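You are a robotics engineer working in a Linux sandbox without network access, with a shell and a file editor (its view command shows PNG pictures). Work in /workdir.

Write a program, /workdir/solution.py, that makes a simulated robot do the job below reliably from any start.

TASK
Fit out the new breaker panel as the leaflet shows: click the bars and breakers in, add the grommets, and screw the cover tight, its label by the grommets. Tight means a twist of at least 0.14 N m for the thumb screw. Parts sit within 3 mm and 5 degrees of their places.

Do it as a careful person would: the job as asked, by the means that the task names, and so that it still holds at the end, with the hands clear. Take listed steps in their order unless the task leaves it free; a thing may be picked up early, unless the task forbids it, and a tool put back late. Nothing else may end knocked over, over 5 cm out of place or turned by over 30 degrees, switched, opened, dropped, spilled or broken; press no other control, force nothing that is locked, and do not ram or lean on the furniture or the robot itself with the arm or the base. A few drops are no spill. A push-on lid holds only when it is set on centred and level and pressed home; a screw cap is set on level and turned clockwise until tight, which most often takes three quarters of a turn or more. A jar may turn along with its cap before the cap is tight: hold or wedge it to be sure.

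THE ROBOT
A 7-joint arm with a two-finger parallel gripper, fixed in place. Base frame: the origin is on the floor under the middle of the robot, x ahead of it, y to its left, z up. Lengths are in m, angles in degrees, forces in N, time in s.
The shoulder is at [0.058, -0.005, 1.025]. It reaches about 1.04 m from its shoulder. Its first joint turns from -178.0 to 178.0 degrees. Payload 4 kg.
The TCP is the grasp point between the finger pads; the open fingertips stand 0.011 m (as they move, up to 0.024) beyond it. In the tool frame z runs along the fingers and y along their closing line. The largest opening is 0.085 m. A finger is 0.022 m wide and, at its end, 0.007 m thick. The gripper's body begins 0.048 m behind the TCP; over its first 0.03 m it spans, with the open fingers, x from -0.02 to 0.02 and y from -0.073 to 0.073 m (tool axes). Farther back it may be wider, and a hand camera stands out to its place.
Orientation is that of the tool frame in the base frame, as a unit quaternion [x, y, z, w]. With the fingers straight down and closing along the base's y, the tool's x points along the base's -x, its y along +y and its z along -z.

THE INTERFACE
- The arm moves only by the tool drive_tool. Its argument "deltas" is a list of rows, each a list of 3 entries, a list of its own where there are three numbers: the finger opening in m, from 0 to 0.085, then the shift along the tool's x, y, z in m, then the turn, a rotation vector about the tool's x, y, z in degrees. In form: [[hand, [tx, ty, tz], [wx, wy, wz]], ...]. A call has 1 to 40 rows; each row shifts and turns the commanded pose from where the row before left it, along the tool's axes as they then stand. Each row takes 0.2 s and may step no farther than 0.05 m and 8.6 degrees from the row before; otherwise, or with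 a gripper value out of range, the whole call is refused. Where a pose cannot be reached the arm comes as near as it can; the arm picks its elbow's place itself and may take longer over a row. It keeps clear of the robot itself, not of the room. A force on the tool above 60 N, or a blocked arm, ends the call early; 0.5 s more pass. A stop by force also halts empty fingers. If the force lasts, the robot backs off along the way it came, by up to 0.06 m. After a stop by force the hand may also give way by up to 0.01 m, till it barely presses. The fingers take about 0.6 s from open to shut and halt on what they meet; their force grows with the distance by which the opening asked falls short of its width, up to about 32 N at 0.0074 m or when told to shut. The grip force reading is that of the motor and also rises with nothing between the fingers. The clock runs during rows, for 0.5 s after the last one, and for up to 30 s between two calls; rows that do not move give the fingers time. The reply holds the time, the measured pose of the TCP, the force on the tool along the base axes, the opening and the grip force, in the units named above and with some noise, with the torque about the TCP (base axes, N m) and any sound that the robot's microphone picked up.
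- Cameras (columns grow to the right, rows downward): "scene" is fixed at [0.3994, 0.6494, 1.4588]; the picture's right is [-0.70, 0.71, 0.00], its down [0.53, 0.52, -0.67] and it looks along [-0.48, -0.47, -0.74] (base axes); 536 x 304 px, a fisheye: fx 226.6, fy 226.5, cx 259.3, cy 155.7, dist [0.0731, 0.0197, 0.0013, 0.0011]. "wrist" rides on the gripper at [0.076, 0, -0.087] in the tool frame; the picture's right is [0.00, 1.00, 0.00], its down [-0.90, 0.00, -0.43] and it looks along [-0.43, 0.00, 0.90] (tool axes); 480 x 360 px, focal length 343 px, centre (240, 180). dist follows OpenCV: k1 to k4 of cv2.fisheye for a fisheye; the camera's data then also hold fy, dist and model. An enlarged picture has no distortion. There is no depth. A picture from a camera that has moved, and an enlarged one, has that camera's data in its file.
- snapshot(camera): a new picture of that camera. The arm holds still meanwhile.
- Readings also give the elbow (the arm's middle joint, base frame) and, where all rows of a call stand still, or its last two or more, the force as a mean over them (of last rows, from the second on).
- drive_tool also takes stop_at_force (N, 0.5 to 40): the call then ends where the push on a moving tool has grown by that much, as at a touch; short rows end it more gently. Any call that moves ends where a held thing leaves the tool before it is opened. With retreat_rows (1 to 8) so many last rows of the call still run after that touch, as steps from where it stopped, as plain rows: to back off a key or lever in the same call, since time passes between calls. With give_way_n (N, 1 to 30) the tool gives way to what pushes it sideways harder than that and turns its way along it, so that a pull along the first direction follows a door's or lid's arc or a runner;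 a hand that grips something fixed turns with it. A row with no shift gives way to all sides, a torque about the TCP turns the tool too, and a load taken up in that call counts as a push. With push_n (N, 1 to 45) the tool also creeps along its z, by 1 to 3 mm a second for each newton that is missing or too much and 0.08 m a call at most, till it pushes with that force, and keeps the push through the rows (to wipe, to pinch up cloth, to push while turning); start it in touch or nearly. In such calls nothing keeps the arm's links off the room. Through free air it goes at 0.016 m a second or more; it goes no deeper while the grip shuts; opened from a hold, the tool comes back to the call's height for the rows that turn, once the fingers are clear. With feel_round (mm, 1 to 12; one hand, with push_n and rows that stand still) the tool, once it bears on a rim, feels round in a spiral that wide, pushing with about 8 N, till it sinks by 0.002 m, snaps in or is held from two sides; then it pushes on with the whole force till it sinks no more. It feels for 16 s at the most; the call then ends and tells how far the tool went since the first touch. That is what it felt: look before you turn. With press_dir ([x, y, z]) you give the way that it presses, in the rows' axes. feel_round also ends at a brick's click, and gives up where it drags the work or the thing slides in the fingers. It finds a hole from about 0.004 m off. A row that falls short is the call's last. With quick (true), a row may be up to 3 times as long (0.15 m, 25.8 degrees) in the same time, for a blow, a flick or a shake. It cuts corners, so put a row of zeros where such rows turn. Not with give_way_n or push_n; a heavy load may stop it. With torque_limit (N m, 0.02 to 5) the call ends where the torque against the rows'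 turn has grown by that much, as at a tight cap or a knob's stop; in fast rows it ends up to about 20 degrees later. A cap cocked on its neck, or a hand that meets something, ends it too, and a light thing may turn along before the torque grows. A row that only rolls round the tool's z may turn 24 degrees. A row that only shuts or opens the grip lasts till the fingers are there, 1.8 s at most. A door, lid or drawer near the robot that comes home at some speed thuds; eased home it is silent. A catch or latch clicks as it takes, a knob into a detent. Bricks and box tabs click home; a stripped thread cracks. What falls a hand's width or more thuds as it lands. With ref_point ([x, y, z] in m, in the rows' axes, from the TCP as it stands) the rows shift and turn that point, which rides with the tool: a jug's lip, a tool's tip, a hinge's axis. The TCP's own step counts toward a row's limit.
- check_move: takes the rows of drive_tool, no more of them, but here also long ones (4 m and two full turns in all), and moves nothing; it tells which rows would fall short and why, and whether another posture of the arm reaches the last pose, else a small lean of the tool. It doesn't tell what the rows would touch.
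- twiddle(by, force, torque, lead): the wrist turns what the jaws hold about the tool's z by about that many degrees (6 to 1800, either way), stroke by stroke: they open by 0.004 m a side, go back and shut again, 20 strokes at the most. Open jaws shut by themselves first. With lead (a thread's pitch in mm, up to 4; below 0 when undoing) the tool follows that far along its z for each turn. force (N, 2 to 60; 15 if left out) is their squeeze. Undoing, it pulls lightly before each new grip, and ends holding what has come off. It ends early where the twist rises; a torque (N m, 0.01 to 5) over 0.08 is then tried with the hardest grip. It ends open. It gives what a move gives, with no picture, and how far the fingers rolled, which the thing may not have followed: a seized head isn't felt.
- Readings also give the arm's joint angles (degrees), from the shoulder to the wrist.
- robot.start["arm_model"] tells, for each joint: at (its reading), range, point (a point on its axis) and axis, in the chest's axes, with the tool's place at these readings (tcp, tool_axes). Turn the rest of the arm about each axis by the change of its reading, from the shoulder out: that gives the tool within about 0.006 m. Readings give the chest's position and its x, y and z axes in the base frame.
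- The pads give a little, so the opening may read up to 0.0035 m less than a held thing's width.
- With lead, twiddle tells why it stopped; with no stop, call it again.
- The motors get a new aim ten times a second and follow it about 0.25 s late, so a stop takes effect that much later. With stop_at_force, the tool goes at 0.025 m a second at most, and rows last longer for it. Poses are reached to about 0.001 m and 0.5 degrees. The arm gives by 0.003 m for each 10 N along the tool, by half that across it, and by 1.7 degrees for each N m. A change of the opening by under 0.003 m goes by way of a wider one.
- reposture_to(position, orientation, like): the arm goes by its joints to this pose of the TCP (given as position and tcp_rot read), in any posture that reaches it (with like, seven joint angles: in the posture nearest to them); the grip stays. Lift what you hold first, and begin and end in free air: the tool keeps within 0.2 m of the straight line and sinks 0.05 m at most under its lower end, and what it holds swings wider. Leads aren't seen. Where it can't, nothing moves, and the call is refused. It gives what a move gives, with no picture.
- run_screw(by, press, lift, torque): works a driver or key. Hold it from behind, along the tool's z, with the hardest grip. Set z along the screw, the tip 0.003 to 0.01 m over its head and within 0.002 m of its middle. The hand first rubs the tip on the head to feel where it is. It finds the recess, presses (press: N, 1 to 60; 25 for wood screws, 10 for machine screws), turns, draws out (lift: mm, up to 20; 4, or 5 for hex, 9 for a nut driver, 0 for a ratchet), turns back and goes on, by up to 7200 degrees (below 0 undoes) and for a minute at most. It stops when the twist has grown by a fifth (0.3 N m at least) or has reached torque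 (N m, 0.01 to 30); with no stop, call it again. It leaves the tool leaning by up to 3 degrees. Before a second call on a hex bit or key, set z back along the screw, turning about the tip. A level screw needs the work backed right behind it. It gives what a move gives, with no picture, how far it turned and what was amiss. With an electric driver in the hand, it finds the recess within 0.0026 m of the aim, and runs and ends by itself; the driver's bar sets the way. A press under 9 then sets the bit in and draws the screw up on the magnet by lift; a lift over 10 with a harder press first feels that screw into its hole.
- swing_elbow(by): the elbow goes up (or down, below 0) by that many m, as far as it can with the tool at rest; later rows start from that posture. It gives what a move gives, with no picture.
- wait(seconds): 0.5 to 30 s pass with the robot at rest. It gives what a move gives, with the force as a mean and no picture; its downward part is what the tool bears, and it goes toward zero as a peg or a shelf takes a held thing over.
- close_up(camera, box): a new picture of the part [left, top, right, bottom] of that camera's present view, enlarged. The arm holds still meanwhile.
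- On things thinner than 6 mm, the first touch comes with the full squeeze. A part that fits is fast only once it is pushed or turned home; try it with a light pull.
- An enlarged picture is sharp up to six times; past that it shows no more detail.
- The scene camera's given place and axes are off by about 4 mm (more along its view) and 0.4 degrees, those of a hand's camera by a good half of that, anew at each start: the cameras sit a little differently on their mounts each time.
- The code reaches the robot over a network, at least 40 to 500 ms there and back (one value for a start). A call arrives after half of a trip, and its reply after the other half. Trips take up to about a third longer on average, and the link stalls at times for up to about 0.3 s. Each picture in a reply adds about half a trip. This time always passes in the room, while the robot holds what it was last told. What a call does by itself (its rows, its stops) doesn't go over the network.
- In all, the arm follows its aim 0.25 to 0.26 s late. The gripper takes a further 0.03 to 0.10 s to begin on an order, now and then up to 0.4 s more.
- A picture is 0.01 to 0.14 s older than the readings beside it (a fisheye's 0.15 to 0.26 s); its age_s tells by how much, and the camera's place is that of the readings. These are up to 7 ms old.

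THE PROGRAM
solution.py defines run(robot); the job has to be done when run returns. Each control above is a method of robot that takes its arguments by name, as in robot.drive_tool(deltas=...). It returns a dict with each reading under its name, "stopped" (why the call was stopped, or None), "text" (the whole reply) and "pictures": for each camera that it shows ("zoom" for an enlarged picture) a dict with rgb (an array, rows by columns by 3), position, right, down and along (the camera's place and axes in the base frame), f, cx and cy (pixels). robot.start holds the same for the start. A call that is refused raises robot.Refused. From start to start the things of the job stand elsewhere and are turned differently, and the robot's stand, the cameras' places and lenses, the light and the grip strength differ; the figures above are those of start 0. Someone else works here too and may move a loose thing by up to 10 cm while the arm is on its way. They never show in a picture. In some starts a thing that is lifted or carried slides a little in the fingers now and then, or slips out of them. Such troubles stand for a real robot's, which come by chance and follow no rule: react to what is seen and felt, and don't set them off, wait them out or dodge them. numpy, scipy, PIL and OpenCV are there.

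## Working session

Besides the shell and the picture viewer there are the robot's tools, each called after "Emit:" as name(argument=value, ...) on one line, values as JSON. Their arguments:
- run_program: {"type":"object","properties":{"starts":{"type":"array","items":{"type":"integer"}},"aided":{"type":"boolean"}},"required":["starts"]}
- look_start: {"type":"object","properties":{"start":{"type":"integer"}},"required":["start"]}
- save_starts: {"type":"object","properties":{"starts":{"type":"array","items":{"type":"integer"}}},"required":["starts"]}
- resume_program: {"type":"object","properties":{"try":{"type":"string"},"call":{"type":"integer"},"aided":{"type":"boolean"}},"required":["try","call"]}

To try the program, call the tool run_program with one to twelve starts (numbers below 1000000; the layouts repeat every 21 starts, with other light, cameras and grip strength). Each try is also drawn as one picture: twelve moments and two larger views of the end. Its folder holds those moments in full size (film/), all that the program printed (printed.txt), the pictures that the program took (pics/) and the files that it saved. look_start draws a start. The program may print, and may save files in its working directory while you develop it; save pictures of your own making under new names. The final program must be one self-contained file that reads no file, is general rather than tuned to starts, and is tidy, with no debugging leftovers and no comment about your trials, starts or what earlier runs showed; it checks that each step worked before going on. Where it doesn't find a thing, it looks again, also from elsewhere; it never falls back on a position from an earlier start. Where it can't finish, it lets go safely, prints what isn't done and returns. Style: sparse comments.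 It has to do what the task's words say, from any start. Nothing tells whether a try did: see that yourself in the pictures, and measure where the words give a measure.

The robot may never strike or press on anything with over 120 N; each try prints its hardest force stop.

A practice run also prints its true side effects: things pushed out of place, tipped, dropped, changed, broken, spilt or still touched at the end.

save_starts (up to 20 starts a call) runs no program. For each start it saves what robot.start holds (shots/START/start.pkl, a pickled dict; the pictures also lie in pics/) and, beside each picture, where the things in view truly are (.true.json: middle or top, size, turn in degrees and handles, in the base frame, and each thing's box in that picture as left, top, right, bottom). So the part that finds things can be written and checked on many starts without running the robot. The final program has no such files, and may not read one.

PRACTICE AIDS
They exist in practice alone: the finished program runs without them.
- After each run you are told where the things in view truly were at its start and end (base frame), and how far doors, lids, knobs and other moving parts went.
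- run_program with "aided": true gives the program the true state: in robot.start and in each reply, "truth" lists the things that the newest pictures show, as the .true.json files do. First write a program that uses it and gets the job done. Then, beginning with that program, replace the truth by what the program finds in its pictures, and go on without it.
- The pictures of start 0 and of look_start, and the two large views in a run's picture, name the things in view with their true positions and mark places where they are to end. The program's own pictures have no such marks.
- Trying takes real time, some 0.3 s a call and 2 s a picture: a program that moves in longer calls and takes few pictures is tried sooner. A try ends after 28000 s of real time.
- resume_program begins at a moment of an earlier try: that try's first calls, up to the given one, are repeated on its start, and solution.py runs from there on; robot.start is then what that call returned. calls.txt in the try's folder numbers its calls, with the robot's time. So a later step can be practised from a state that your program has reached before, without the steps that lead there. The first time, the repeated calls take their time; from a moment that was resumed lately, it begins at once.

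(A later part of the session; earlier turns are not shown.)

```bash
cd /workdir; cat src/g_job.py
```

```text
# ---------------------------------------------------------------- handling

HEAD, THREAD, LEAD = 0.019, 0.005, 0.0008
TIGHT, HARD = 0.145, 0.24
TRIES = ((1, 0), (-1, 0), (0, 1), (0, -1), (1, 1), (-1, -1), (1, -1), (-1, 1), (2, 0), (-2, 0), (0, 2), (0, -2))


class Seat:
    """A place in the box (mm): where a part ends, from where it goes in and how hard it is pushed.
    Where reach is short, a part may go in tilted toward the front."""

    def __init__(self, shape, x, y, z, entry, push, clicks=False, aside=0, tilts=(0,)):
        self.shape, self.spot, self.push, self.clicks, self.tilts = shape, np.array([x, y, z]) * MM, push, clicks, tilts
        self.entry, self.aside, self.thing = entry * MM, aside * MM, None
        self.hover = np.array([self.aside, 0, self.entry + 0.012])

    @property
    def filled(self):
        return self.thing is not None and self.thing.placed


def leaflet_seats():
    """Bars, breakers from the left, grommets, cover and screws, in the leaflet's order."""
    seats = [Seat(NEUTRAL_BAR, 0, 65, SEAT, 5.5, 10, True, tilts=(0, 1.5, 3, 4.5)), Seat(GROUND_BAR, 0, -65, SEAT, 5.5, 10, True)]
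    left = -6 * PITCH
    for shape in (MAIN, DOUBLE, RED_20, BLUE_15, YELLOW_GF, RED_20, RED_20, BLUE_15, YELLOW_GF, BLUE_15):
        width = PITCH * (2 if shape in (MAIN, DOUBLE) else 1)
        seats.append(Seat(shape, left + width / 2, 0, BUS, 6.5, 14, True, 15))
        left += width
    seats += [Seat(GROMMET, x, -93, NOTCH, RIM - NOTCH, 8) for x in (-80, 0, 80)]
    seats += [Seat(COVER, 0, 0, RIM, 10, 4)]
    return seats + [Seat(SCREW, x, y, RIM - 6, 9, 3) for x, y in HOLES]


class Crank:
    """The arc on which the tool goes round a screw, clockwise from begin to end (degrees)."""

    def __init__(self, arm, seated, hold, begin, end):
        self.arm, self.seated, self.hold, self.begin, self.end = arm, seated, hold, begin, end
        self.start = seated * Pose(R=about(2, begin)) * hold
        self.pace = 18 if np.linalg.norm(hold.p[:2]) < MM and hold.R[2, 2] < -0.999 else 8.2

    @property
    def angle(self):
        return self.begin + 20 - (self.begin + 20 - (self.seated.inverse() * self.arm.pose * self.hold.inverse()).yaw) % 360

    def swivel(self, to, pace, sink=0, **options):
        angles = np.linspace(self.angle, to, int(abs(to - self.angle) / pace) + 2)
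        arc = self.seated * Pose(np.outer(np.linspace(0, sink, len(angles)), -UP), about(2, angles)) * self.hold
        self.arm.follow(Pose.join([Pose.stack([self.arm.pose]), arc[1:]]), quick=pace > 8.5, **options)

    def twist(self, by, pace, torque):
        """Turns on by that much or to the arc's end; True if the screw withstands the torque."""
        to = max(self.angle - by, self.end)
        self.swivel(to, pace, 0.0003 + (self.angle - to) / 360 * LEAD, torque_limit=torque)
        return 'torque' in self.arm.stopped

    def go_back(self):
        self.swivel(self.begin, self.pace, settle=1)
        if np.linalg.norm(self.arm.pose.p - self.start.p) > 0.0015 or angle_of(self.arm.pose.R @ self.start.R.T) > 3:
            self.arm.home_in(self.start, 0.001, 2)


class Fitter(Planner):
    def __init__(self, robot):
        super().__init__(robot)
        self.seats = leaflet_seats()
        self.held = self.hold = self.width = None

    @property
    def held_pose(self):
        return self.arm.pose * self.hold.inverse()

    def opening_for(self, tool, width, world):
        """The widest useful opening that keeps the fingers off the neighbours."""
        rooms = np.array([0.009, 0.006, 0.0045, ROOM])
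        tools = Pose.stack([tool])
        gap = np.array([self.room(tools, width, world, room)[0] for room in rooms])
        return min(width + 2 * rooms[np.argmax(gap >= min(gap[-1], 0.004) - 3e-4)], 0.085)

    def inspect(self, thing):
        """Measures the thing anew from where the hand is."""
        shape, view = thing.shape, self.arm.picture()
        seen = Sighting(self.evidence(shape, [view], thing), thing.pose, FLAT, (4, 3, 2, 1.5, 1, 0.7))
        log(' inspect', shape.name, seen.fit, seen.colour, seen.edge, (seen.pose.p - thing.pose.p) / MM, turn_vector(seen.pose.R @ thing.pose.R.T)[2])
        keep(self, 'inspect', view, shape, seen.pose)
        if seen.fit < 0.45 or seen.edge < 0.25 and seen.colour < 0.2 or seen.lead < -0.1:
            thing.lose()
            raise Mishap(f'the {shape.name} is not where it was')
        if thing.views and self.slack(shape, thing.pose) is FREE:
            seen = self.sight(self.evidence(shape, thing.views + [view], thing), thing.pose)
        thing.pose = seen.pose
        self.review([view], thing.middle, 0.15, thing)
        if self.lost():
            raise Mishap('a neighbour is not where it was')

    def approach(self, thing, move):
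        """Brings the fingers round the thing, or beside it; gives their opening."""
        arm, world = self.arm, self.solids(thing)

        def opening():
            if move.rough:
                return min(move.width + 2 * move.slop, 0.085)
            return self.opening_for(thing.pose * move.hold, move.width, world)

        arm.opening = opening()
        reached = self.travel((thing.pose * move.hold).backed(0.055))
        if reached:
            self.inspect(thing)
            tool = thing.pose * move.hold
            if self.room(Pose.stack([tool]), move.width, world, move.slop)[0] < -0.002:
                raise Mishap(f'the {thing.shape.name} needs another grip')
            arm.opening, arm.aim = opening(), arm.pose
            arm.move(tool.backed(0.04), settle=1)
            if arm.move(tool, step=0.01, stop_at_force=5) or np.linalg.norm(arm.pose.p - tool.p) < 0.003:
                arm.home_in(tool, 0.0008, 2)
                return arm.opening
            log(' blocked', (arm.pose.p - tool.p) / MM, arm.force, arm.stopped[:40])
            self.let_go(arm.opening)
        self.misses.append(thing.pose * move.hold)
        if reached:
            thing.lose()
        raise Mishap(f'the {thing.shape.name} was not reached')

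    def pick(self, thing, move):
        arm, opening = self.arm, self.approach(thing, move)
        tool = thing.pose * move.hold
        arm.grip(0 if move.rough else move.width - 0.011)
        arm.hold_still(1)
        log(' grip', arm.width / MM, (arm.pose.p - tool.p) / MM, arm.force)
        if not (arm.width > 0.004 if move.rough else -0.004 < arm.width - move.width < 0.0028):
            self.misses.append(tool)
            self.let_go(opening)
            thing.lose()
            raise Mishap(f'the {thing.shape.name} was missed')
        off = arm.pose.R.T @ (tool.p - arm.pose.p)
        twist = turn_vector(arm.pose.R.T @ tool.R)
        self.hold = move.hold * Pose(off * [1, 0, 1], about(1, twist[1])).inverse()
        self.held, self.width, thing.views = thing, max(move.width, arm.width * move.rough), []

    def slide(self, thing, move):
        """Drags or pushes the thing over what it lies on; it has to be looked for afterwards."""
        arm, opening = self.arm, self.approach(thing, move)
        self.misses.append(arm.pose)
        arm.grip(0)
        start = arm.pose
        arm.move(move.slid(arm.aim).raised(MM), step=0.005, angle=3, stop_at_force=15)
        log(' slid', arm.width / MM, (arm.pose.p - start.p) @ self.panel.R / MM, arm.force, arm.stopped[:40])
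        thing.pose = thing.pose.moved((arm.pose.p - start.p) * [1, 1, 0])
        thing.lose()
        if not move.width:
            arm.move(arm.aim.moved(-0.003 * unit(move.push)))
        self.let_go(opening)

    def let_go(self, opening):
        """Opens the fingers and draws them back."""
        arm = self.arm
        arm.grip(opening)
        self.held = None
        arm.move(arm.aim.backed(0.025), step=0.008, stop_at_force=8)
        arm.move(arm.aim.backed(0.03), step=0.015, settle=2)

    def check_grip(self):
        arm, thing = self.arm, self.held
        if 'left the tool' in arm.stopped or arm.width < arm.opening + 0.003:
            thing.pose, self.held = self.held_pose, None
            log(' DROP', thing.shape.name, self.panel.inverse().of(thing.middle) / MM, arm.width, arm.heard)
            thing.lose()
            arm.move(arm.aim.raised(0.06), step=0.02)
            raise Mishap(f'the {thing.shape.name} slipped out of the fingers')

    def carry(self, pose, over=()):
        """Takes the held thing to a pose, low and slowly."""
        arm, thing = self.arm, self.held
        load, world = self.load(thing.shape, self.hold, self.width), self.solids(thing)
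        for margin in (0.03,) * (thing.shape is COVER) + (0.014, 0.009, 0.005):
            stops = self.way(pose * self.hold, load, world, margin, laden=True, over=over)
            arrived = stops and arm.move(*stops, step=0.02, angle=4 if thing.shape is COVER else 8.2, settle=2)
            log(' carry', arrived, arm.force, stops and [q.p[2] - self.table for q in stops], arm.stopped)
            self.check_grip()
            if arrived:
                return
        raise Mishap(f'there is no way to carry the {thing.shape.name}')

    def look_in_hand(self):
        """Measures how the thing sits in the fingers, since it may have slid."""
        arm, shape = self.arm, self.held.shape
        arm.hold_still(1)
        self.check_grip()
        view = arm.picture().expect(self.scenery(self.held))

        def fit(pose, slack):
            pose, fits = align(shape, pose, [view], slack, (2, 1.5, 1, 0.5, 0.3, 0.3), arm.pose.R)
            return fits.mean(), pose

        slack = (0.003, 0.0005, 0.003, 0.05, 0.05, 0.005) if shape is COVER else (0.002, 0.0001, 0.002, 0.002, 0.03, 0.002)
        steady = fit(self.held_pose, (0.0007, 0.0001, 0.0001, 0.002, 0.002, 0.002))[0]
        slid, pose = max((fit(self.held_pose.raised(-slide), slack) for slide in (0, 0.003, 0.006, 0.009)), key=lambda f: f[0])
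        log(' in hand', shape.name, steady, slid, (pose.of(shape.middle) - self.held_pose.of(shape.middle)) @ self.panel.R / MM, turn_vector(arm.pose.R.T @ pose.R @ self.held_pose.R.T @ arm.pose.R))
        keep(self, 'hand', view, shape, self.held_pose)
        if slid > max(steady + 0.12, 0.5):
            self.hold = pose.inverse() * arm.pose

    def lower(self, target, force, beyond):
        """Goes straight down till the force is met; gives the height that is left."""
        arm = self.arm
        arm.move(arm.aim.raised(target.p[2] - self.held_pose.p[2] - beyond), step=0.004, stop_at_force=force, settle=1)
        log(' lower', (self.held_pose.p - target.p) @ self.panel.R / MM, arm.force, arm.heard, arm.stopped[:50])
        self.check_grip()
        return self.held_pose.p[2] - target.p[2]

    def feel(self, target, force):
        self.arm.feel_down(force, 3)
        log(' felt', (self.held_pose.p - target.p) @ self.panel.R / MM, self.arm.force, self.arm.heard)
        self.check_grip()
        return self.held_pose.p[2] - target.p[2]

    def hover(self, pose, within=0.0004):
        self.arm.move(pose * self.hold, step=0.008, settle=1)
        self.check_grip()
        self.arm.home_in(pose * self.hold, within)
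        self.check_grip()

    def release(self):
        thing, arm = self.held, self.arm
        thing.pose = self.held_pose
        self.let_go(self.opening_for(arm.pose, self.width, self.solids(thing)))

    def set_down(self, target):
        thing = self.held
        self.carry(target.raised(0.012))
        self.look_in_hand()
        self.hover(target.raised(0.005), 0.001)
        self.lower(target, 5 if thing.shape is COVER else 2, 0.03)
        self.release()
        thing.pose = thing.shape.levelled(thing.pose, self.table) or thing.pose

    def put_aside(self):
        """Sets down what is in the hand: on a free place, or else right where it is."""
        arm, thing = self.arm, self.held
        thing.pose = self.held_pose
        for target in list(self.havens(thing, self.solids(thing))):
            with contextlib.suppress(Mishap):
                if self.held:
                    self.set_down(target)
        if self.held:
            arm.move(arm.aim.raised(self.table - arm.aim.p[2]), step=0.005, stop_at_force=6)
            self.release()
        thing.lose()

    def holds_fast(self):
        """Tries the part with a light pull."""
        arm = self.arm
        held = not arm.move(arm.aim.raised(0.008), step=0.002, stop_at_force=5)
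        log(' pull', held, arm.force, arm.stopped[:50])
        self.check_grip()
        return held

    def push_in(self, seat, target, feeling):
        """One try at pushing the held part home from where it hovers."""
        arm = self.arm
        left = self.lower(target, seat.push, 0.008)
        for _ in range(feeling):
            if 'snap' not in arm.heard and left > 0.0025:
                left = self.feel(target, seat.push)
        if not seat.clicks:
            return left < (0.01 if seat.shape is GROMMET else 0.0025)
        if 'snap' not in arm.heard and left < 0.0035:
            left = self.lower(target, 2 * seat.push, 0.014)
        return 'snap' in arm.heard or left < 0.001 and self.holds_fast()

    def insert(self, seat, target):
        """Pushes the held part home, trying round about where it lands on an edge."""
        arm, thing = self.arm, self.held
        for i, (dx, dy) in enumerate(((0, 0),) * 2 + TRIES):
            if i in (0, 1, 4, 8):
                self.look_in_hand()
            self.hover(target.moved(self.panel.R @ [dx * MM, dy * MM, seat.entry + 0.003]))
            if self.push_in(seat, target, (i < 2 and seat.shape is not COVER) * (1 + (seat.shape is SCREW))):
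                self.release()
                thing.pose, thing.fast = target, seat.clicks
                return
            arm.move(arm.aim.raised(target.p[2] + seat.entry + 0.005 - self.held_pose.p[2]), step=0.005)
            self.check_grip()
        self.misses.append(target * self.hold)
        raise Mishap(f'the {thing.shape.name} does not go in')

    def verify(self, thing):
        """Looks whether the part sits where it was put."""
        shape, target = thing.shape, thing.pose
        if shape is COVER:
            self.measure(thing)
            holes = np.c_[HOLES, np.zeros(4)] * MM
            off = thing.pose.of(holes) - target.of(holes)
            log(' holes', off @ self.panel.R / MM)
            if np.linalg.norm(off[:, :2], axis=1).max() > 0.0022 or np.abs(off[:, 2]).max() > 0.0025:
                raise Mishap('the cover is not in its place')
            thing.pose = Pose(np.r_[thing.pose.p[:2], target.p[2]], about(2, thing.pose.yaw))
        else:
            view = self.arm.picture()
            slack = (0.0007, 0.0007, 0.004) if shape is SCREW else (0.003,) * 3
            seen = Sighting(self.evidence(shape, [view], thing), target, slack + (0.03,) * 3, (3, 2, 1.5, 1, 0.7))
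            keep(self, 'placed', view, shape, target)
            off, twist = seen.pose.of(shape.middle) - thing.middle, between(seen.pose.R[:, 2], target.R[:, 2])
            log(' verify', seen.fit, seen.colour, seen.edge, off @ self.panel.R / MM, turn_vector(seen.pose.R @ target.R.T) @ self.panel.R)
            if not thing.fast and (seen.fit < 0.45 or np.linalg.norm(off) > 0.0028 or twist > 5):
                thing.lose()
                raise Mishap(f'the {shape.name} is not in its place')
        thing.placed = True

    def sits_in(self, thing, goal):
        shape = thing.shape
        return np.linalg.norm(thing.middle - goal.of(shape.middle)) < 0.002 and shape.apart(thing.pose.R, goal.R) < 4

    def advance(self, seat, loose):
        """Makes one move with one of the loose things."""
        thing, move = self.next_move(loose, seat)
        seat.thing = thing
        if move.push is not None:
            self.slide(thing, move)
            return
        self.pick(thing, move)
        if move.final:
            # Breakers cross the box's side wall at its middle, well away from the bench's edge.
            x, y, _ = self.panel.inverse().of(thing.middle) / MM
            gates = [self.on_panel(np.sign(x) * 200, 10)] if seat.aside and abs(x) > 160 and y < -30 else []
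            self.carry(move.target.moved(self.panel.R @ seat.hover), gates)
            self.insert(seat, move.target)
            self.verify(thing)
        else:
            self.set_down(move.target)
            if move.rough:
                thing.lose()

    def install(self, seat):
        shape, goal = seat.shape, self.panel * Pose(seat.spot)
        for _ in range(16):
            try:
                while self.lost():
                    self.seek(self.lost()[0])
                loose = [thing for thing in self.things if thing.shape is shape and not thing.placed]
                loose.sort(key=lambda thing: (not self.sits_in(thing, goal), thing is not seat.thing,
                                              np.linalg.norm(thing.middle - goal.p)))
                if shape in (GROMMET, SCREW) and self.sits_in(loose[0], goal):
                    seat.thing, loose[0].pose, loose[0].placed = loose[0], goal, True
                elif shape is COVER and not loose[0].views:
                    self.measure(loose[0])
                else:
                    self.advance(seat, loose)
            except Mishap as mishap:
                log('MISHAP', mishap)
                if self.held:
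                    self.put_aside()
            if seat.filled:
                return
        raise Failure(f'the {shape.name} could not be fitted')

    def crank(self, seat):
        """The hold and arc that allow the longest turn about a screw."""
        grips, seated = grips_of(SCREW), self.panel * Pose(seat.spot - UP * THREAD)
        costs = self.options(SCREW, seated * Pose(np.zeros((3, 3)), about(2, [0, 5, 10])), self.solids(seat.thing), 65, 0.01)
        easy = costs.transpose(1, 0, 2).reshape(72, -1) < grips.cost + 3
        runs = np.zeros(easy.shape)
        for i in range(144):
            runs[i % 72] = (runs[(i - 1) % 72] + 1) * easy[i % 72]
        merit = 2 * np.log(np.clip(runs, 0.01, 50)) - 2 * grips.cost - 2 * grips.poses.R[:, 2, 2]
        merit -= 20 * np.linalg.norm(grips.poses.p[:, :2], axis=1)
        top, g = np.unravel_index(merit.argmax(), merit.shape)
        log(' strokes', runs[top, g] * 5 - 5, grips.poses.p[g] / MM, grips.poses.R[g, :, 2], grips.cost[g])
        if runs[top, g] < 4:
            raise Failure('a thumb screw is out of reach')
        return Crank(self.arm, seated, grips.poses[g], 5 * top, 5 * (top + 1 - min(runs[top, g], 51)))

    def take_crank(self, seat):
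        """Brings the open fingers round a screw's head."""
        arm = self.arm
        for _ in range(4):
            if abs(arm.joints[2]) > 20:
                self.travel(self.overview(0))
                self.unfold()
            crank, arm.opening = self.crank(seat), HEAD + 0.009
            if self.travel(crank.start.backed(0.035)):
                if arm.move(crank.start, step=0.008, stop_at_force=6):
                    arm.home_in(crank.start, 0.0006, 3)
                    return crank
                self.let_go(arm.opening)
            self.misses += [crank.start] * 2
        raise Failure('there is no way to a thumb screw')

    def tighten(self, seat):
        """Runs the screw down stroke by stroke till, freshly gripped, it withstands the twist that counts as tight."""
        arm, crank, turned = self.arm, self.take_crank(seat), 0
        opening, needed = arm.opening, 360 * THREAD / LEAD
        while turned < 2 * needed:
            arm.grip(0)
            if abs(arm.width - HEAD) > 0.004:
                break
            tight = turned > 0.75 * needed and crank.twist(20, 4, TIGHT)
            hard = crank.twist(30, 6, HARD) if tight else crank.twist(360, crank.pace, HARD)
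            log('  stroke', int(turned), int(crank.begin - crank.angle), tight, hard, arm.width / MM, arm.force, arm.heard)
            if tight:
                seat.thing.pose, seat.thing.fast = crank.seated, True
                break
            turned += max(crank.begin - crank.angle, 40)
            arm.grip(opening)
            crank.go_back()
        self.let_go(opening)

    def fit_out(self):
        self.survey()
        for count, seat in enumerate(self.seats, 1):
            if seat.shape is COVER:
                self.review(self.look_twice(self.on_panel(0, -60, 60), 0.3), self.panel.p, 0.2)
            for earlier in self.seats[:count]:
                if not earlier.filled:
                    self.install(earlier)
                if seat.shape is SCREW and earlier.shape is GROMMET:
                    earlier.thing.fast = True
            log('FILLED', count - 1)
        for seat in self.seats[-len(HOLES):]:
            self.tighten(seat)
        self.verify(self.seats[-len(HOLES) - 1].thing)

    def stand_clear(self):
        """Leaves the hand empty, open and above the work."""
        if self.held:
            self.put_aside()
        if self.panel is not None and self.travel(self.overview(0)):
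            self.arm.grip(0.085)

    def undone(self):
        missing = [f'{seat.shape.name} not fitted' for seat in self.seats if not seat.filled]
        return missing + ['thumb screw not known to be tight' for seat in self.seats[-len(HOLES):]
                          if seat.filled and not seat.thing.fast]


def run(robot):
    fitter = Fitter(robot)
    for step in (fitter.fit_out, fitter.stand_clear):
        try:
            step()
        except (Failure, Mishap, robot.Refused) as trouble:
            print(f'Stopped: {trouble}.')
    undone = fitter.undone()
    print('Not done: ' + ', '.join(undone) + '.' if undone else 'The panel is fitted out and its cover is tight.')
```

```bash
cd /workdir/dev; cat fw.py hook.py lg.sh build.sh x7.py x6.py; cat t49.py; ls ../runs | tail -30
```

```text
import glob, json, pickle, time, sys
SRC=''.join(open(f).read() for f in sorted(glob.glob('/workdir/src/*.py')))
open('/tmp/src_all.py','w').write(SRC); exec(compile(SRC,'/tmp/src_all.py','exec'))
from PIL import Image
def loadpic(f):
    d=json.load(open(f[:-4]+'.json')); d['rgb']=np.array(Image.open(f).convert('RGB')); return d
def save(im,f='my/m.png'): Image.fromarray(np.asarray(im).astype(np.uint8)).save('/workdir/'+f)
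def tile(ims,cols):
    h=max(i.shape[0] for i in ims); w=max(i.shape[1] for i in ims); W=np.zeros((h*((len(ims)+cols-1)//cols),w*cols,3),np.uint8)
    for k,i in enumerate(ims): W[k//cols*h:k//cols*h+i.shape[0],k%cols*w:k%cols*w+i.shape[1]]=i
    return W
class FakeArm:
    def __init__(s): s.mount=Pose(); s.tone=TABLE_TONE; s.width=0.085; s.lens=Pose([0.076,0,-0.0876],np.array([[0,1,0],[-0.9028,0,-0.43],[-0.43,0,0.9028]]).T)
    def view(s,pic,width=0.085):
        if isinstance(pic,str): pic=loadpic(pic)
        s.pose=s.reading=camera_pose(pic)*s.lens.inverse(); s.bias=EYE; s.width=width; return View(pic,s)
def draw(view,items,k=2,im=None):
    if im is None: im=cv2.resize(view.rgb,None,fx=k,fy=k,interpolation=cv2.INTER_CUBIC)
    for shape,pose,*c in items:
        rows=view.outline(shape,pose)
        for (u,v) in view.project(pose.of(rows[:,:3]))[0]:
            cv2.circle(im,(int(round((u+.5)*k-.5)),int(round((v+.5)*k-.5))),1 if k>1.5 else 0,c[0] if c else (255,0,255),-1)
    return im
PAL=np.array([(200,160,110),(255,240,190),(130,130,140),(0,0,0),(255,0,0),(0,0,255),(255,255,0),(0,170,0),(255,255,255),(190,130,0),(150,220,255),(255,0,255)],np.uint8)
RUNS=sorted(glob.glob('/workdir/runs/011_start*')+glob.glob('/workdir/runs/012_start*'))
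def loadrun(r):
    a=FakeArm(); fs=sorted(glob.glob(r+'/pics/*_wrist.png'))[1:]
    c=pickle.load(open(r+'/cal.pkl','rb')); a.mount=Pose(*c['mount'])
    vs=[a.view(f) for f in fs[-13:]]
    a.tone=np.median([v.tone for v in vs[:6]],0); vs=[a.view(f) for f in fs[-13:]]
    return a,vs,Pose(*c['panel'])
SHAPES={s.name:s for s in list(globals().values()) if isinstance(s,Shape)}
def loaditems(r): return [(SHAPES[n],Pose(p,R)) for n,p,R in pickle.load(open(r+'/items.pkl','rb'))]
np.set_printoptions(suppress=True,linewidth=250,precision=2)
def fmt(a):
    if isinstance(a,(float,np.floating)): return '%.3g'%a
    if isinstance(a,np.ndarray): return '['+' '.join('%.*f'%(1 if np.abs(a).max()>1.01 else 3,x) for x in a.ravel())+']'
    if isinstance(a,list): return '['+' '.join(map(fmt,a))+']'
    return str(a)
QUIET=[0]
def log(*a):
    if not QUIET[0]: print(*map(fmt,a))
def keep(*a): pass
note=keep
class Dummy:
    Refused=KeyError
    def __init__(s,n): s.start=pickle.load(open(f'/workdir/shots/{n}/start.pkl','rb'))
def job_of(r):
    n=int(r.split('start')[1])%21; s=Fitter(Dummy(n)); items=loaditems(r); s.panel=items[0][1]; s.table=s.panel.p[2]-0.0004; s.surveyed=True
    for sh,p in items[1:]: next(t for t in s.things if t.shape is sh and t.pose is None).pose=p
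    return s
def picfiles(r):
    calls=[l.split() for l in open(r+'/calls.txt') if l.split()[0].isdigit()]
    calls=[int(c[0]) for c in calls if c[3] in ('snapshot','close_up')]
    fs=sorted([f for f in glob.glob(r+'/pics/*.png') if not f.split('/')[-1].startswith('000')],key=lambda f:int(f.split('/')[-1].split('_')[0]))
    return dict(zip(calls[len(calls)-len(fs):],fs))
def keeps(r):
    out=[]; f=open(r+'/keep.pkl','rb'); pf=picfiles(r)
    while True:
        try: d=pickle.load(f)
        except EOFError: return out
        d['run']=r; d['file']=pf.get(d['call']); out.append(d)
def job_from(d,n=None):
    s=Fitter(Dummy(0)); a=s.arm
    s.panel,s.table,a.mount,a.tone,a.opening,a.width,s.surveyed=Pose(*d['panel']),d['table'],Pose(*d['mount']),d['tone'],d['opening'],d['width'],True
    a.shoulder,a.upper,a.fore,a.wrist=d['arm']; a.lens=Pose(*d['lens']); a.reading=Pose(*d['tool']); a.bias=d.get('bias',EYE); a.aim=a.pose
    for t,(n,p,placed) in zip(sorted(s.things,key=lambda t:t.shape.name),sorted(d['things'],key=lambda t:t[0])): t.pose,t.placed=p and Pose(*p),placed
    return s
def view_of(d,s=None):
    s=s or job_from(d); return View(loadpic(d['file']),s.arm)
def ortho2(view,pose,origin,u,v,ulim,vlim,k=8):
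    U,V=np.meshgrid(np.arange(ulim[0],ulim[1],1/k),np.arange(vlim[1],vlim[0],-1/k))
    P=(np.array(origin)+U[...,None]*np.array(u)+V[...,None]*np.array(v))*MM
    px=view.project(pose.of(P.reshape(-1,3)))[0].reshape(U.shape+(2,)).astype(np.float32)
    im=cv2.remap(view.rgb,px,None,cv2.INTER_CUBIC)
    for x in range(int(np.ceil(ulim[0]/5)*5),int(ulim[1]),5):
        cv2.line(im,(int((x-ulim[0])*k),0),(int((x-ulim[0])*k),10 if x%10==0 else 5),(255,0,255))
        if x%10==0: cv2.putText(im,str(x),(int((x-ulim[0])*k)+2,18),0,.35,(255,0,255))
    for y in range(int(np.ceil(vlim[0]/5)*5),int(vlim[1]),5):
        cv2.line(im,(0,int((vlim[1]-y)*k)),(10,int((vlim[1]-y)*k)),(255,0,255)); cv2.putText(im,str(y),(12,int((vlim[1]-y)*k)+3),0,.35,(255,0,255))
    return im


import time, pickle, os, traceback
np.set_printoptions(suppress=True, linewidth=250, precision=2)
LOG=open('log.txt','w'); CLOCK=[0,0.0]; T0=time.process_time()
def fmt(a):
    if isinstance(a,(float,np.floating)): return '%.3g'%a
    if isinstance(a,np.ndarray): return '['+' '.join('%.*f'%(1 if np.abs(a).max()>1.01 else 3,x) for x in a.ravel())+']'
    if isinstance(a,list): return '['+' '.join(map(fmt,a))+']'
    return str(a)
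def log(*a): LOG.write('%d %.0f/%.0f '%(CLOCK[0],CLOCK[1],time.process_time()-T0)+' '.join(map(fmt,a))+'\n'); LOG.flush()
def state(s): return dict(panel=(s.panel.p,s.panel.R),table=s.table,mount=(s.arm.mount.p,s.arm.mount.R),tone=s.arm.tone,bias=s.arm.bias,lens=(s.arm.lens.p,s.arm.lens.R),width=s.arm.width,opening=s.arm.opening,
    arm=(s.arm.shoulder,s.arm.upper,s.arm.fore,s.arm.wrist),tool=(s.arm.reading.p,s.arm.reading.R),things=[(t.shape.name,None if t.pose is None else (t.pose.p,t.pose.R),t.placed) for t in s.things],call=CLOCK[0])
def keep(s,kind,view,shape,pose):
    with open('keep.pkl','ab') as f: pickle.dump(dict(state(s),kind=kind,shape=shape.name,pose=(pose.p,pose.R)),f)
def checkpoint(s,name):
    s.arm.hold_still(1); pickle.dump(state(s),open(f'state_{name}.pkl','wb')); log('CHECKPOINT',name)
def restore(s,path):
    d=pickle.load(open(path,'rb')); a=s.arm
    s.panel,s.table,a.mount,a.tone,a.opening,s.surveyed=Pose(*d['panel']),d['table'],Pose(*d['mount']),d['tone'],d['opening'],True
    for t,(n,p,placed) in zip(sorted(s.things,key=lambda t:t.shape.name),sorted(d['things'],key=lambda t:t[0])): t.pose,t.placed=p and Pose(*p),placed
    CLOCK[0]=d['call']; a.bias=d.get('bias',EYE); a.aim=a.pose
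def note(*a):
    with open('notes.pkl','ab') as f: pickle.dump((CLOCK[0],)+a,f)
class Spy:
    def __init__(s,robot,first=None):
        s.robot,s.start,s.Refused=robot,robot.start,robot.Refused
        if first: s.start={**pickle.load(open(first,'rb')),**{k:v for k,v in robot.start.items() if k!='pictures'}}
        else: pickle.dump(dict(robot.start),open('start.pkl','wb'))
    def __getattr__(s,name):
        def call(**k):
            CLOCK[0]+=1; r=getattr(s.robot,name)(**k); CLOCK[1]=r.get('t',CLOCK[1]); s.last=r; return r
        return call
#!/bin/bash
grep -v " stock\|CHECKP\| carry True\|panel fit\|File \|\^\^\|~~" /workdir/runs/$1/log.txt | sed 's/stopped in row [0-9]*: //; s/; the comm.*//; s/the force on the tool.*/F/; s/ cost / c/; s/0.000115/0/g; s/ breaker//; s/-0\.000/0/g; s/0\.000/0/g; s/\(\.[0-9]\)00/\1/g' | cut -c1-170
#!/bin/bash
cd /workdir; cat src/*.py dev/hook.py "$@" > solution.py; python3 -c "import ast;ast.parse(open('solution.py').read())" && wc -l solution.py
real_run=run
RNG=np.random.default_rng(int(abs(hash(os.getcwd()))%100000))
def truth_of(s):
    r=s.arm.robot; out=[]
    for t in r.truths: 
        if 'centre' in t: out.append(t)
    return out
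class Spy2(Spy):
    truths=[]
    def __getattr__(s,name):
        def call(**k):
            CLOCK[0]+=1; r=getattr(s.robot,name)(**k); CLOCK[1]=r.get('t',CLOCK[1]); s.last=r
            if name=='snapshot' and r.get('truth'): s.truths=r['truth']
            return r
        return call
_carry=Fitter.carry
DROPPED=set()
def carry(s,pose,over=()):
    arm,thing=s.arm,s.held; goal=s.panel.inverse().of(pose.p)/MM
    inside=abs(goal[0])<160 and abs(goal[1])<96; key=(thing.shape.name,round(goal[0]))
    chance=0.75 if 'breaker' in thing.shape.name else 0.5 if 'bar' in thing.shape.name else 0
    if inside and key not in DROPPED:
        DROPPED.add(key)
        if RNG.random()<chance:
            stops=s.way(pose*s.hold,s.load(thing.shape,s.hold,s.width),s.solids(thing),0.014,laden=True,over=over)
            if stops:
                route=arm.route(stops,step=0.02); P=s.panel.inverse().of((route*s.hold.inverse()).of([thing.shape.middle])[:,0])/MM
                ks=np.nonzero((np.abs(P[:,0])<200)&(np.abs(P[:,1])<125))[0]; k=max(int(RNG.choice(ks)),1)
                steps=route[:-1].inverse()*route[1:]
                rows=[[arm.opening,a.tolist(),b.tolist()] for a,b in zip(steps.p,turn_vector(steps.R))][:k+1]
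                for r in rows[-2:]: r[0]=min(s.width+0.03,0.085)
                rows+=[[rows[-1][0],STILL,STILL]]*3
                for f in range(0,len(rows),40): arm.read(arm.robot.drive_tool(deltas=rows[f:f+40]))
                arm.aim=arm.pose; arm.opening=0.085; s.forced=thing; log('FORCED')
                s.check_grip()
    _carry(s,pose,over)
Fitter.carry=carry
_seek=Scout.seek
def true_one(s,thing):
    name={'red':'breaker','blue':'breaker','yellow':'breaker'}.get(thing.shape.name.split()[0],thing.shape.name)
    c=[t for t in truth_of(s) if t['name']==name or name in ('grommet','cover') and name in t['name']]
    c=[t for t in c if all(np.linalg.norm(o.middle-t['centre'])>0.008 for o in s.known(thing))]
    return min(c,key=lambda t:np.linalg.norm(np.array(t['centre'])-thing.last)) if c else None
def seek(s,thing):
    if thing.last is None: return _seek(s,thing)
    first=CLOCK[0]; st=state(s); last=thing.last; global WIDE_TOUR
    W,WIDE_TOUR=WIDE_TOUR,()
    try: _seek(s,thing)
    except Failure: pass
    WIDE_TOUR=W
    t=true_one(s,thing)
    if t is None and thing.pose is None: log('VERDICT unseen'); return _seek(s,thing)
    err=np.linalg.norm(thing.middle-t['centre'])/MM if t and thing.pose is not None else 999
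    log('VERDICT',thing.shape.name,'OK' if err<4 else 'BAD',float(err),t and s.panel.inverse().of(t['centre'])/MM,t and t['tilt'],'calls',CLOCK[0]-first)
    if t and err>=4:
        c=np.array(t['centre']); thing.pose=thing.shape.resting(*c[:2],c[2]-0.035,EYE)
        views=s.look_twice(c,0.23); views+=s.look_twice(c,0.23,views); thing.pose=None
        found=[f for _ in range(3) for f in s.hunt(thing,views,c,0.07) if np.linalg.norm(f.pose.of(thing.shape.middle)-c)<0.005]
        if found: thing.pose,thing.views=max(found,key=lambda f:f.merit).pose,views
        log('HELPED',bool(found))
    note('seek',st,first,thing.shape.name,last,t,None if thing.pose is None else (thing.pose.p,thing.pose.R))
    if thing.pose is None: raise Failure('truth did not help')
Scout.seek=seek
def fit_out(s):
    s.survey()
    for count,seat in enumerate(s.seats[:NSEATS],1):
        for earlier in s.seats[:count]:
            if not earlier.filled: s.install(earlier)
        log('FILLED',count-1)
NSEATS=20
Fitter.fit_out=fit_out
def run(robot):
    try: real_run(Spy2(robot))
    except Exception: log(traceback.format_exc()); print(traceback.format_exc())
real_run=run
_tighten=Fitter.tighten
def tighten(s,seat):
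    _tighten(s,seat)
    try:
        arm=s.arm; c=s.take_crank(seat); op=arm.opening; out=[]
        for lim in (0.12,0.14,0.16,0.18,0.20,0.23,0.26):
            if not out or c.angle-c.end<22:
                if out: arm.grip(op); c.go_back()
                arm.grip(0); F=arm.robot.last['grip_force']
            a=c.angle; t=c.twist(20,4,lim); out.append('%.2f:%s%.0f'%(lim,'T' if t else '-',a-c.angle))
            if not t: break
        log('EXP F',F,'tilt',between(c.hold.R[:,2],-UP),c.hold.p/MM,*out); s.let_go(op)
    except Exception: log(traceback.format_exc())
Fitter.tighten=tighten
def run(robot):
    try: real_run(Spy(robot))
    except Exception: log(traceback.format_exc()); print(traceback.format_exc())
exec(open('/workdir/dev/t48.py').read().split('for V in')[0])
f=s.hunt(t,vs,s.on_panel(69,5,30),0.2)[0]; w=s.solids(t)
for i in range(len(w)):
    g=gaps(BLUE_15.solids,Pose.stack([f.pose]),w[i:i+1])[0]
    if g.min()<0.001: print(i,g/MM,s.panel.inverse().of(w.centre[i])/MM,w.half[i]/MM)
print(s.panel.inverse().of(f.pose.of(BLUE_15.solids[:1].corners()[0]))/MM)
ims=[]
for v in vs:
    u=v.project(f.pose.of(BLUE_15.middle))[0]; im=draw(v,[(BLUE_15,f.pose)],4); x,y=(np.clip(u,65,[415,295])*4).astype(int); ims.append(im[y-260:y+260,x-260:x+260])
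save(tile([ims[0],ims[1],ims[3]],3))
017_start17
017_start18
017_start20
017_start22
017_start6
017_start8
018_start21
018_start29
018_start33
018_start34
018_start37
018_start38
018_start41
018_start43
018_start49
018_start51
018_start56
018_start61
019_start105
019_start106
019_start107
019_start108
019_start109
019_start112
019_start114
019_start116
019_start117
019_start119
019_start122
019_start124
```

```bash
cd /workdir/dev; ls ../runs/019_start108 | head; ls ../runs/019_start108/pics | head -5; cut -c1-220 ../runs/019_start108/printed.txt | head -70
```

```text
calls.txt
film
film.png
keep.pkl
log.txt
pics
printed.txt
solution.py
start.pkl
000_scene.json
000_scene.png
000_wrist.json
000_wrist.png
005_wrist.json
Stopped: a cover is nowhere to be found.
Not done: neutral bar not fitted, ground bar not fitted, main breaker not fitted, double breaker not fitted, red breaker not fitted, blue breaker not fitted, yellow breaker not fitted, red breaker not fitted, red breaker
```

```bash
cd /workdir/dev; grep -v "stock [^c]\|stock cover rest" ../runs/019_start108/log.txt | cut -c1-200 | head -90; cat t48.py; cat t33.py
```

```text
4 9/1 panel fit 0.777
14 32/4 calibrated 0.813 [0.541 -0.451 0.740] -90.1 [-0.6 -0.1 -3.6] [0.033 0.056 0.031] [-0.036 -0.011 0.147]
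34 93/59  stock cover [689.4 -363.0 11.9] 0.492 -1 0.268 0.000638 0.0116 -30 False
38 126/84  stock cover [52.0 -94.6 13.6] 0.515 -0.652 0.202 0.00446 0.0795 20.2 False
38 126/84  stock cover [-271.6 303.9 11.6] 0 0.889 0 -0.000665 0.00194 -2.69 False
38 126/84  stock cover [295.1 -62.5 11.5] 0.109 0.268 0.00248 -0.00222 0.00775 12.4 False
42 141/93  stock cover [385.8 -108.4 11.0] 0.912 -0.0219 0.668 0.547 1.08 -30 False
46 154/101  stock cover [139.3 -177.3 11.6] 0.261 0.0484 0.174 -0.0175 0.136 12.6 False
46 154/101  stock cover [267.7 -273.6 11.1] 0.234 -0.0809 0.037 -0.0296 0.153 -30 False
46 154/101  stock cover [132.9 -156.0 13.1] 0.115 0.023 -0.0186 -0.0307 0.109 17.9 False
52 169/112  stock cover [385.8 -108.5 11.3] 0.88 0.0162 0.65 1.01 2.08 -30 False
52 169/112  stock cover [-520.2 -67.6 11.6] 0 -0.177 0.172 -0.000795 0.00194 15 False
62 235/164  stock cover [-158.5 550.7 11.6] 0 -0.858 0.347 -0.000977 0.00194 -30 False
62 235/164  stock cover [-243.5 264.0 11.6] 0.375 -0.34 0.23 -0.00293 0.0329 15.4 False
66 251/174  stock cover [-68.7 8.9 11.6] 0 -1 0.502 -0.00143 0.00194 15 False
72 267/185  stock cover [385.7 -108.7 11.4] 0.879 0.0365 0.623 0.446 0.921 -30 False
72 267/185  stock cover [634.5 -35.3 12.9] 0.534 -0.482 0.146 0.00935 0.0872 -30 False
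78 309/214  stock cover [385.7 -108.8 11.4] 0.876 0.0368 0.626 0.463 0.961 -30 False
78 309/214  stock cover [440.5 -377.3 11.6] 0 0.192 0.0547 -0.00071 0.00194 -30 False
82 342/241  stock cover [181.2 -329.3 12.6] 0.632 -0.662 0.256 0.00829 0.0426 -30 False
82 342/241  stock cover [99.2 -197.4 10.8] 0.143 -0.0481 0.000136 -0.0296 0.112 13 False
87 360/248  review blue breaker 2 0.942 0.782 0.658 0.448 [-0.410 -0.130 -0.000]
87 360/248  review yellow breaker 2 1.43 0.796 0.171 0.54 [-0.303 -0.231 -0.000]
87 360/254 
    hunt cover [-240.9 -62.6 140.8] [0.580 0.030 0.814] [56.3 -82.1 34.0 4.9 48.4] 11.3 
    hunt cover [-174.2 -95.7 220.0] [-0.673 0.732 0.106] [62.7 -60.0 36.8 3.6 17.2] 4.34 
    hunt cover [-144.1 -88.8 154.2] [0.407 0.913 -0.036] [47.4 -60.4 46.0 0.6 11.6] 6.29 
    hunt cover [-139.6 -61.0 195.7] [0.591 0.771 -0.235] [56.5 -49.9 30.3 4.4 27.3] 5.52 
    hunt cover [-272.1 78.0 286.6] [-0.288 0.888 0.358] [36.3 8.3 13.5 -0.4 11.0] -30
91 372/255  review blue breaker 2 1.18 0.723 0.502 0.434 [-0.336 -0.230 -0.000]
91 372/255  review blue breaker 2 1.26 0.735 0.592 0.446 [0.002 -0.221 -0.000]
91 372/256  review yellow breaker 2 1.33 0.73 0.238 0.468 [-0.316 -0.282 -0.000]
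91 372/262 
    hunt cover [22.1 4.4 12.3] [0.006 0.009 1.000] [56.5 -30.0 21.3 0.4 5.4] 3.57 
    hunt cover [-101.2 -98.9 148.2] [-0.267 0.961 0.074] [62.7 -63.6 36.3 9.5 45.2] 2.59 
    hunt cover [-161.5 -70.9 216.3] [-0.964 0.262 -0.046] [43.4 -15.7 18.8 0.6 25.8] 7.63 
    hunt cover [-1.9 -73.8 176.9] [-0.183 0.981 -0.063] [68.2 -51.1 52.0 6.5 23.8] 3.29 
    hunt cover [-33.5 -73.4 200.2] [0.983 -0.167 -0.071] [71.6 -15.3 53.0 6.8 21.9] 2.58 
    hunt cover [-7.1 -79.3 169.4] [0.540 0.841 0.032] [55.5 -49.6 27.8 4.4 31.8] 3.36
95 384/262  review blue breaker 2 1.32 0.682 0.44 0.413 [0.205 -0.989 -0.000]
95 384/263  review blue breaker 2 0.769 0.721 0.427 0.419 [0.4 -1.1 -0.0]
95 384/263  review grommet 2 1.27 0.734 0.557 0.275 [0.257 -0.364 0.000]
95 384/269 
    hunt cover [15.9 27.7 14.3] [-0.136 0.014 0.991] [81.6 -61.8 19.9 -4.5 6.8] 26.8 
    hunt cover [135.4 69.5 12.5] [0.010 0.008 1.000] [97.1 -45.7 38.6 0.8 3.3] 3.74 
    hunt cover [45.0 11.2 13.0] [-0.009 0.010 1.000] [47.4 -47.2 15.9 -1.6 13.6] 10.4 
    hunt cover [-56.2 -75.2 184.8] [-0.725 -0.689 0.014] [46.1 5.0 23.1 2.3 36.0] 4.06 
    hunt cover [6.5 -106.0 181.2] [-0.722 0.692 0.001] [32.0 -51.2 11.4 -5.7 57.2] 1.99 
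    hunt cover [-15.7 -68.2 179.7] [-0.931 0.359 -0.063] [47.0 -14.5 28.5 4.3 71.3] 8.84 
    hunt cover [148.1 -165.1 185.6] [-0.988 0.154 -0.014] [37.7 -38.7 15.0 -1.5 39.0] -30 
    hunt cover [-80.6 53.9 372.8] [-0.019 -0.982 -0.190] [40.4 0.0 0.0 0.1 23.6] -30
99 397/277 
    hunt cover [17.5 0.3 20.0] [0.063 0.078 0.995] [56.6 -56.9 5.6 -9.6 10.7] 16.2 
    hunt cover [2.8 -0.6 17.4] [-0.001 0.083 0.997] [65.7 -46.7 33.7 -6.1 7.9] 8.12 
    hunt cover [-412.7 -323.8 11.9] [-0.022 -0.012 1.000] [33.1 -54.7 14.4 -0.3 2.9] -30 
    hunt cover [171.8 -52.2 155.1] [0.378 -0.785 0.491] [30.1 -1.0 7.4 -7.2 70.2] 11.6 
    hunt cover [-3.8 144.2 354.3] [-0.289 -0.937 -0.193] [44.2 -18.1 14.0 0.4 27.1] -30 
    hunt cover [191.4 -137.3 187.4] [0.741 0.654 0.150] [37.3 -17.8 19.9 -2.1 45.5] -23.7 
    hunt cover [-277.7 127.6 353.2] [0.588 0.663 0.463] [92.3 -100.0 49.6 1.1 2.3] -30 
    hunt cover [-341.7 -244.1 173.9] [0.940 -0.239 0.244] [53.7 15.9 12.9 1.4 9.5] -30
103 410/278  review grommet 2 1.27 0.755 0.513 0.324 [-0.030 0.062 -0.000]
103 410/285 
    hunt cover [386.3 -107.0 23.6] [0.000 0.109 0.994] [90.8 8.6 64.8 54.0 101.7] -30 
    hunt cover [386.2 -107.2 23.0] [0.001 0.100 0.995] [87.3 8.8 64.2 50.3 101.6] -30 
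    hunt cover [390.9 82.6 11.7] [0.041 0.082 0.996] [43.0 -5.7 11.1 0.8 36.2] 12.8 
    hunt cover [386.3 -107.0 23.6] [0.000 0.109 0.994] [90.6 8.6 64.8 53.9 101.9] -30 
    hunt cover [385.8 -109.4 1.9] [-0.001 0.109 -0.994] [91.8 18.5 64.7 36.4 61.2] -30 
    hunt cover [341.0 -83.5 116.9] [0.789 0.046 -0.613] [42.3 -4.3 21.5 -0.0 40.3] -30 
    hunt cover [341.4 -85.9 110.9] [0.839 0.040 -0.542] [38.3 49.6 17.4 8.8 42.4] -30 
    hunt cover [316.9 -80.4 137.6] [0.809 0.004 0.588] [29.3 28.8 15.6 -1.3 72.3] -30
107 423/292 
    hunt cover [-13.4 -9.2 12.1] [0.001 -0.001 1.000] [59.4 -42.1 -3.6 0.1 0.8] 17.3 
    hunt cover [40.9 -166.8 13.9] [0.109 0.025 0.994] [38.4 -100.0 12.1 -0.4 2.1] 12.9 
    hunt cover [386.1 -107.1 23.5] [0.000 0.108 0.994] [90.1 -0.5 67.9 66.0 132.2] -30 
    hunt cover [272.5 -160.0 96.2] [0.048 -0.875 0.482] [23.5 28.1 8.7 -7.2 67.1] -13.8 
    hunt cover [296.4 -204.4 132.6] [-0.877 0.058 -0.477] [20.5 10.3 3.2 -5.6 35.7] -30 
    hunt cover [190.4 -102.7 135.5] [-0.880 0.052 -0.472] [28.0 8.0 11.1 -2.7 29.8] -30 
    hunt cover [321.0 -115.8 144.1] [0.819 0.048 0.572] [26.0 11.4 1.0 -13.1 106.0] -30
111 436/300 
    hunt cover [386.3 -107.0 23.1] [0.001 0.097 0.995] [88.0 0.4 64.8 71.7 148.8] -30 
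    hunt cover [386.3 -106.9 23.6] [0.000 0.104 0.995] [91.0 0.3 65.5 76.0 148.8] -30 
    hunt cover [387.7 -108.0 14.1] [0.005 0.016 1.000] [62.1 -3.2 49.0 31.6 148.8] -30 
    hunt cover [184.3 54.7 387.4] [-0.958 0.242 0.157] [37.1 -11.0 9.8 -0.3 11.4] -30 
    hunt cover [114.2 81.1 328.9] [-0.264 -0.808 0.527] [46.3 -57.4 76.2 0.4 6.8] -30 
    hunt cover [8.1 3.3 163.6] [0.778 0.130 0.615] [49.3 -59.4 31.2 0.3 7.6] 15.9 
    hunt cover [249.5 67.5 369.9] [0.031 -0.999 0.041] [55.6 -5.4 20.5 1.7 10.7] -30
115 447/307 
    hunt cover [386.1 -106.9 23.4] [0.001 0.108 0.994] [89.9 1.4 68.1 66.4 132.0] -30 
    hunt cover [0.7 61.3 12.1] [-0.000 -0.001 1.000] [88.5 -68.5 45.2 0.6 1.4] 1.77 
    hunt cover [49.3 -283.6 12.1] [-0.000 -0.000 1.000] [0.0 -99.9 27.8 -0.1 0.2] 3 
exec(open('/workdir/dev/fw.py').read())
r='/workdir/runs/018_start61'; d=keeps(r)[-1]
s=job_from(d); s.arm.width=0.085; pf=picfiles(r)
t=[t for t in s.things if t.shape is BLUE_15 and not t.placed][0]; t.pose=None
def view(c):
    pic=loadpic(pf[c]); s.arm.reading=camera_pose(pic)*s.arm.lens.inverse(); return View(pic,s.arm)
vs=[view(c) for c in sorted(pf) if 366<c<376]; QUIET[0]=1
for V in (vs[:2],vs[2:],vs):
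  for k in range(4):
    t0=time.time(); f=s.hunt(t,V,s.on_panel(69,5,30),0.2)[0]
    print(s.panel.inverse().of(f.pose.of(BLUE_15.middle))/MM,f.pose.R[2],'%.2f %.2f %.2f %.2f'%(f.fit,f.colour,f.edge,f.merit),s.intrusion(BLUE_15,f.pose,t)/MM,time.time()-t0)
import re,glob,sys,collections
acc=collections.defaultdict(list); rej=collections.defaultdict(list)
for f in sorted(glob.glob(f'/workdir/runs/{sys.argv[1]}_*/log.txt')):
    n=f.split('start')[1].split('/')[0]; calls=set()
    for l in open(f):
        m=re.match(r'(\d+) \S+\s+stock (.*) \[(.*)\] (\S+) (\S+) (\S+) (\S+) (\S+) (\S+) (\S+)',l)
        if m:
            calls.add(m[1]); v=[float(m[i]) for i in range(4,10)]
            if m[10]=='True': acc[m[2]].append((v[3],n,m[3],v))
            elif v[5]<4: rej[m[2]].append((v[3],n,m[3],v,m[10]))
    print(n,sorted(calls),end='; ')
print()
for k in acc:
    print(k,'merit median %.2f'%sorted(acc[k])[len(acc[k])//2][0])
    for a in sorted(acc[k])[:(4 if k in('thumb screw','cover rest') else 1)]: print('    acc',*a[1:])
    for a in sorted(rej[k])[::-1][:(3 if k in('thumb screw',) else 1)]: print('    rej',*a[1:])
```

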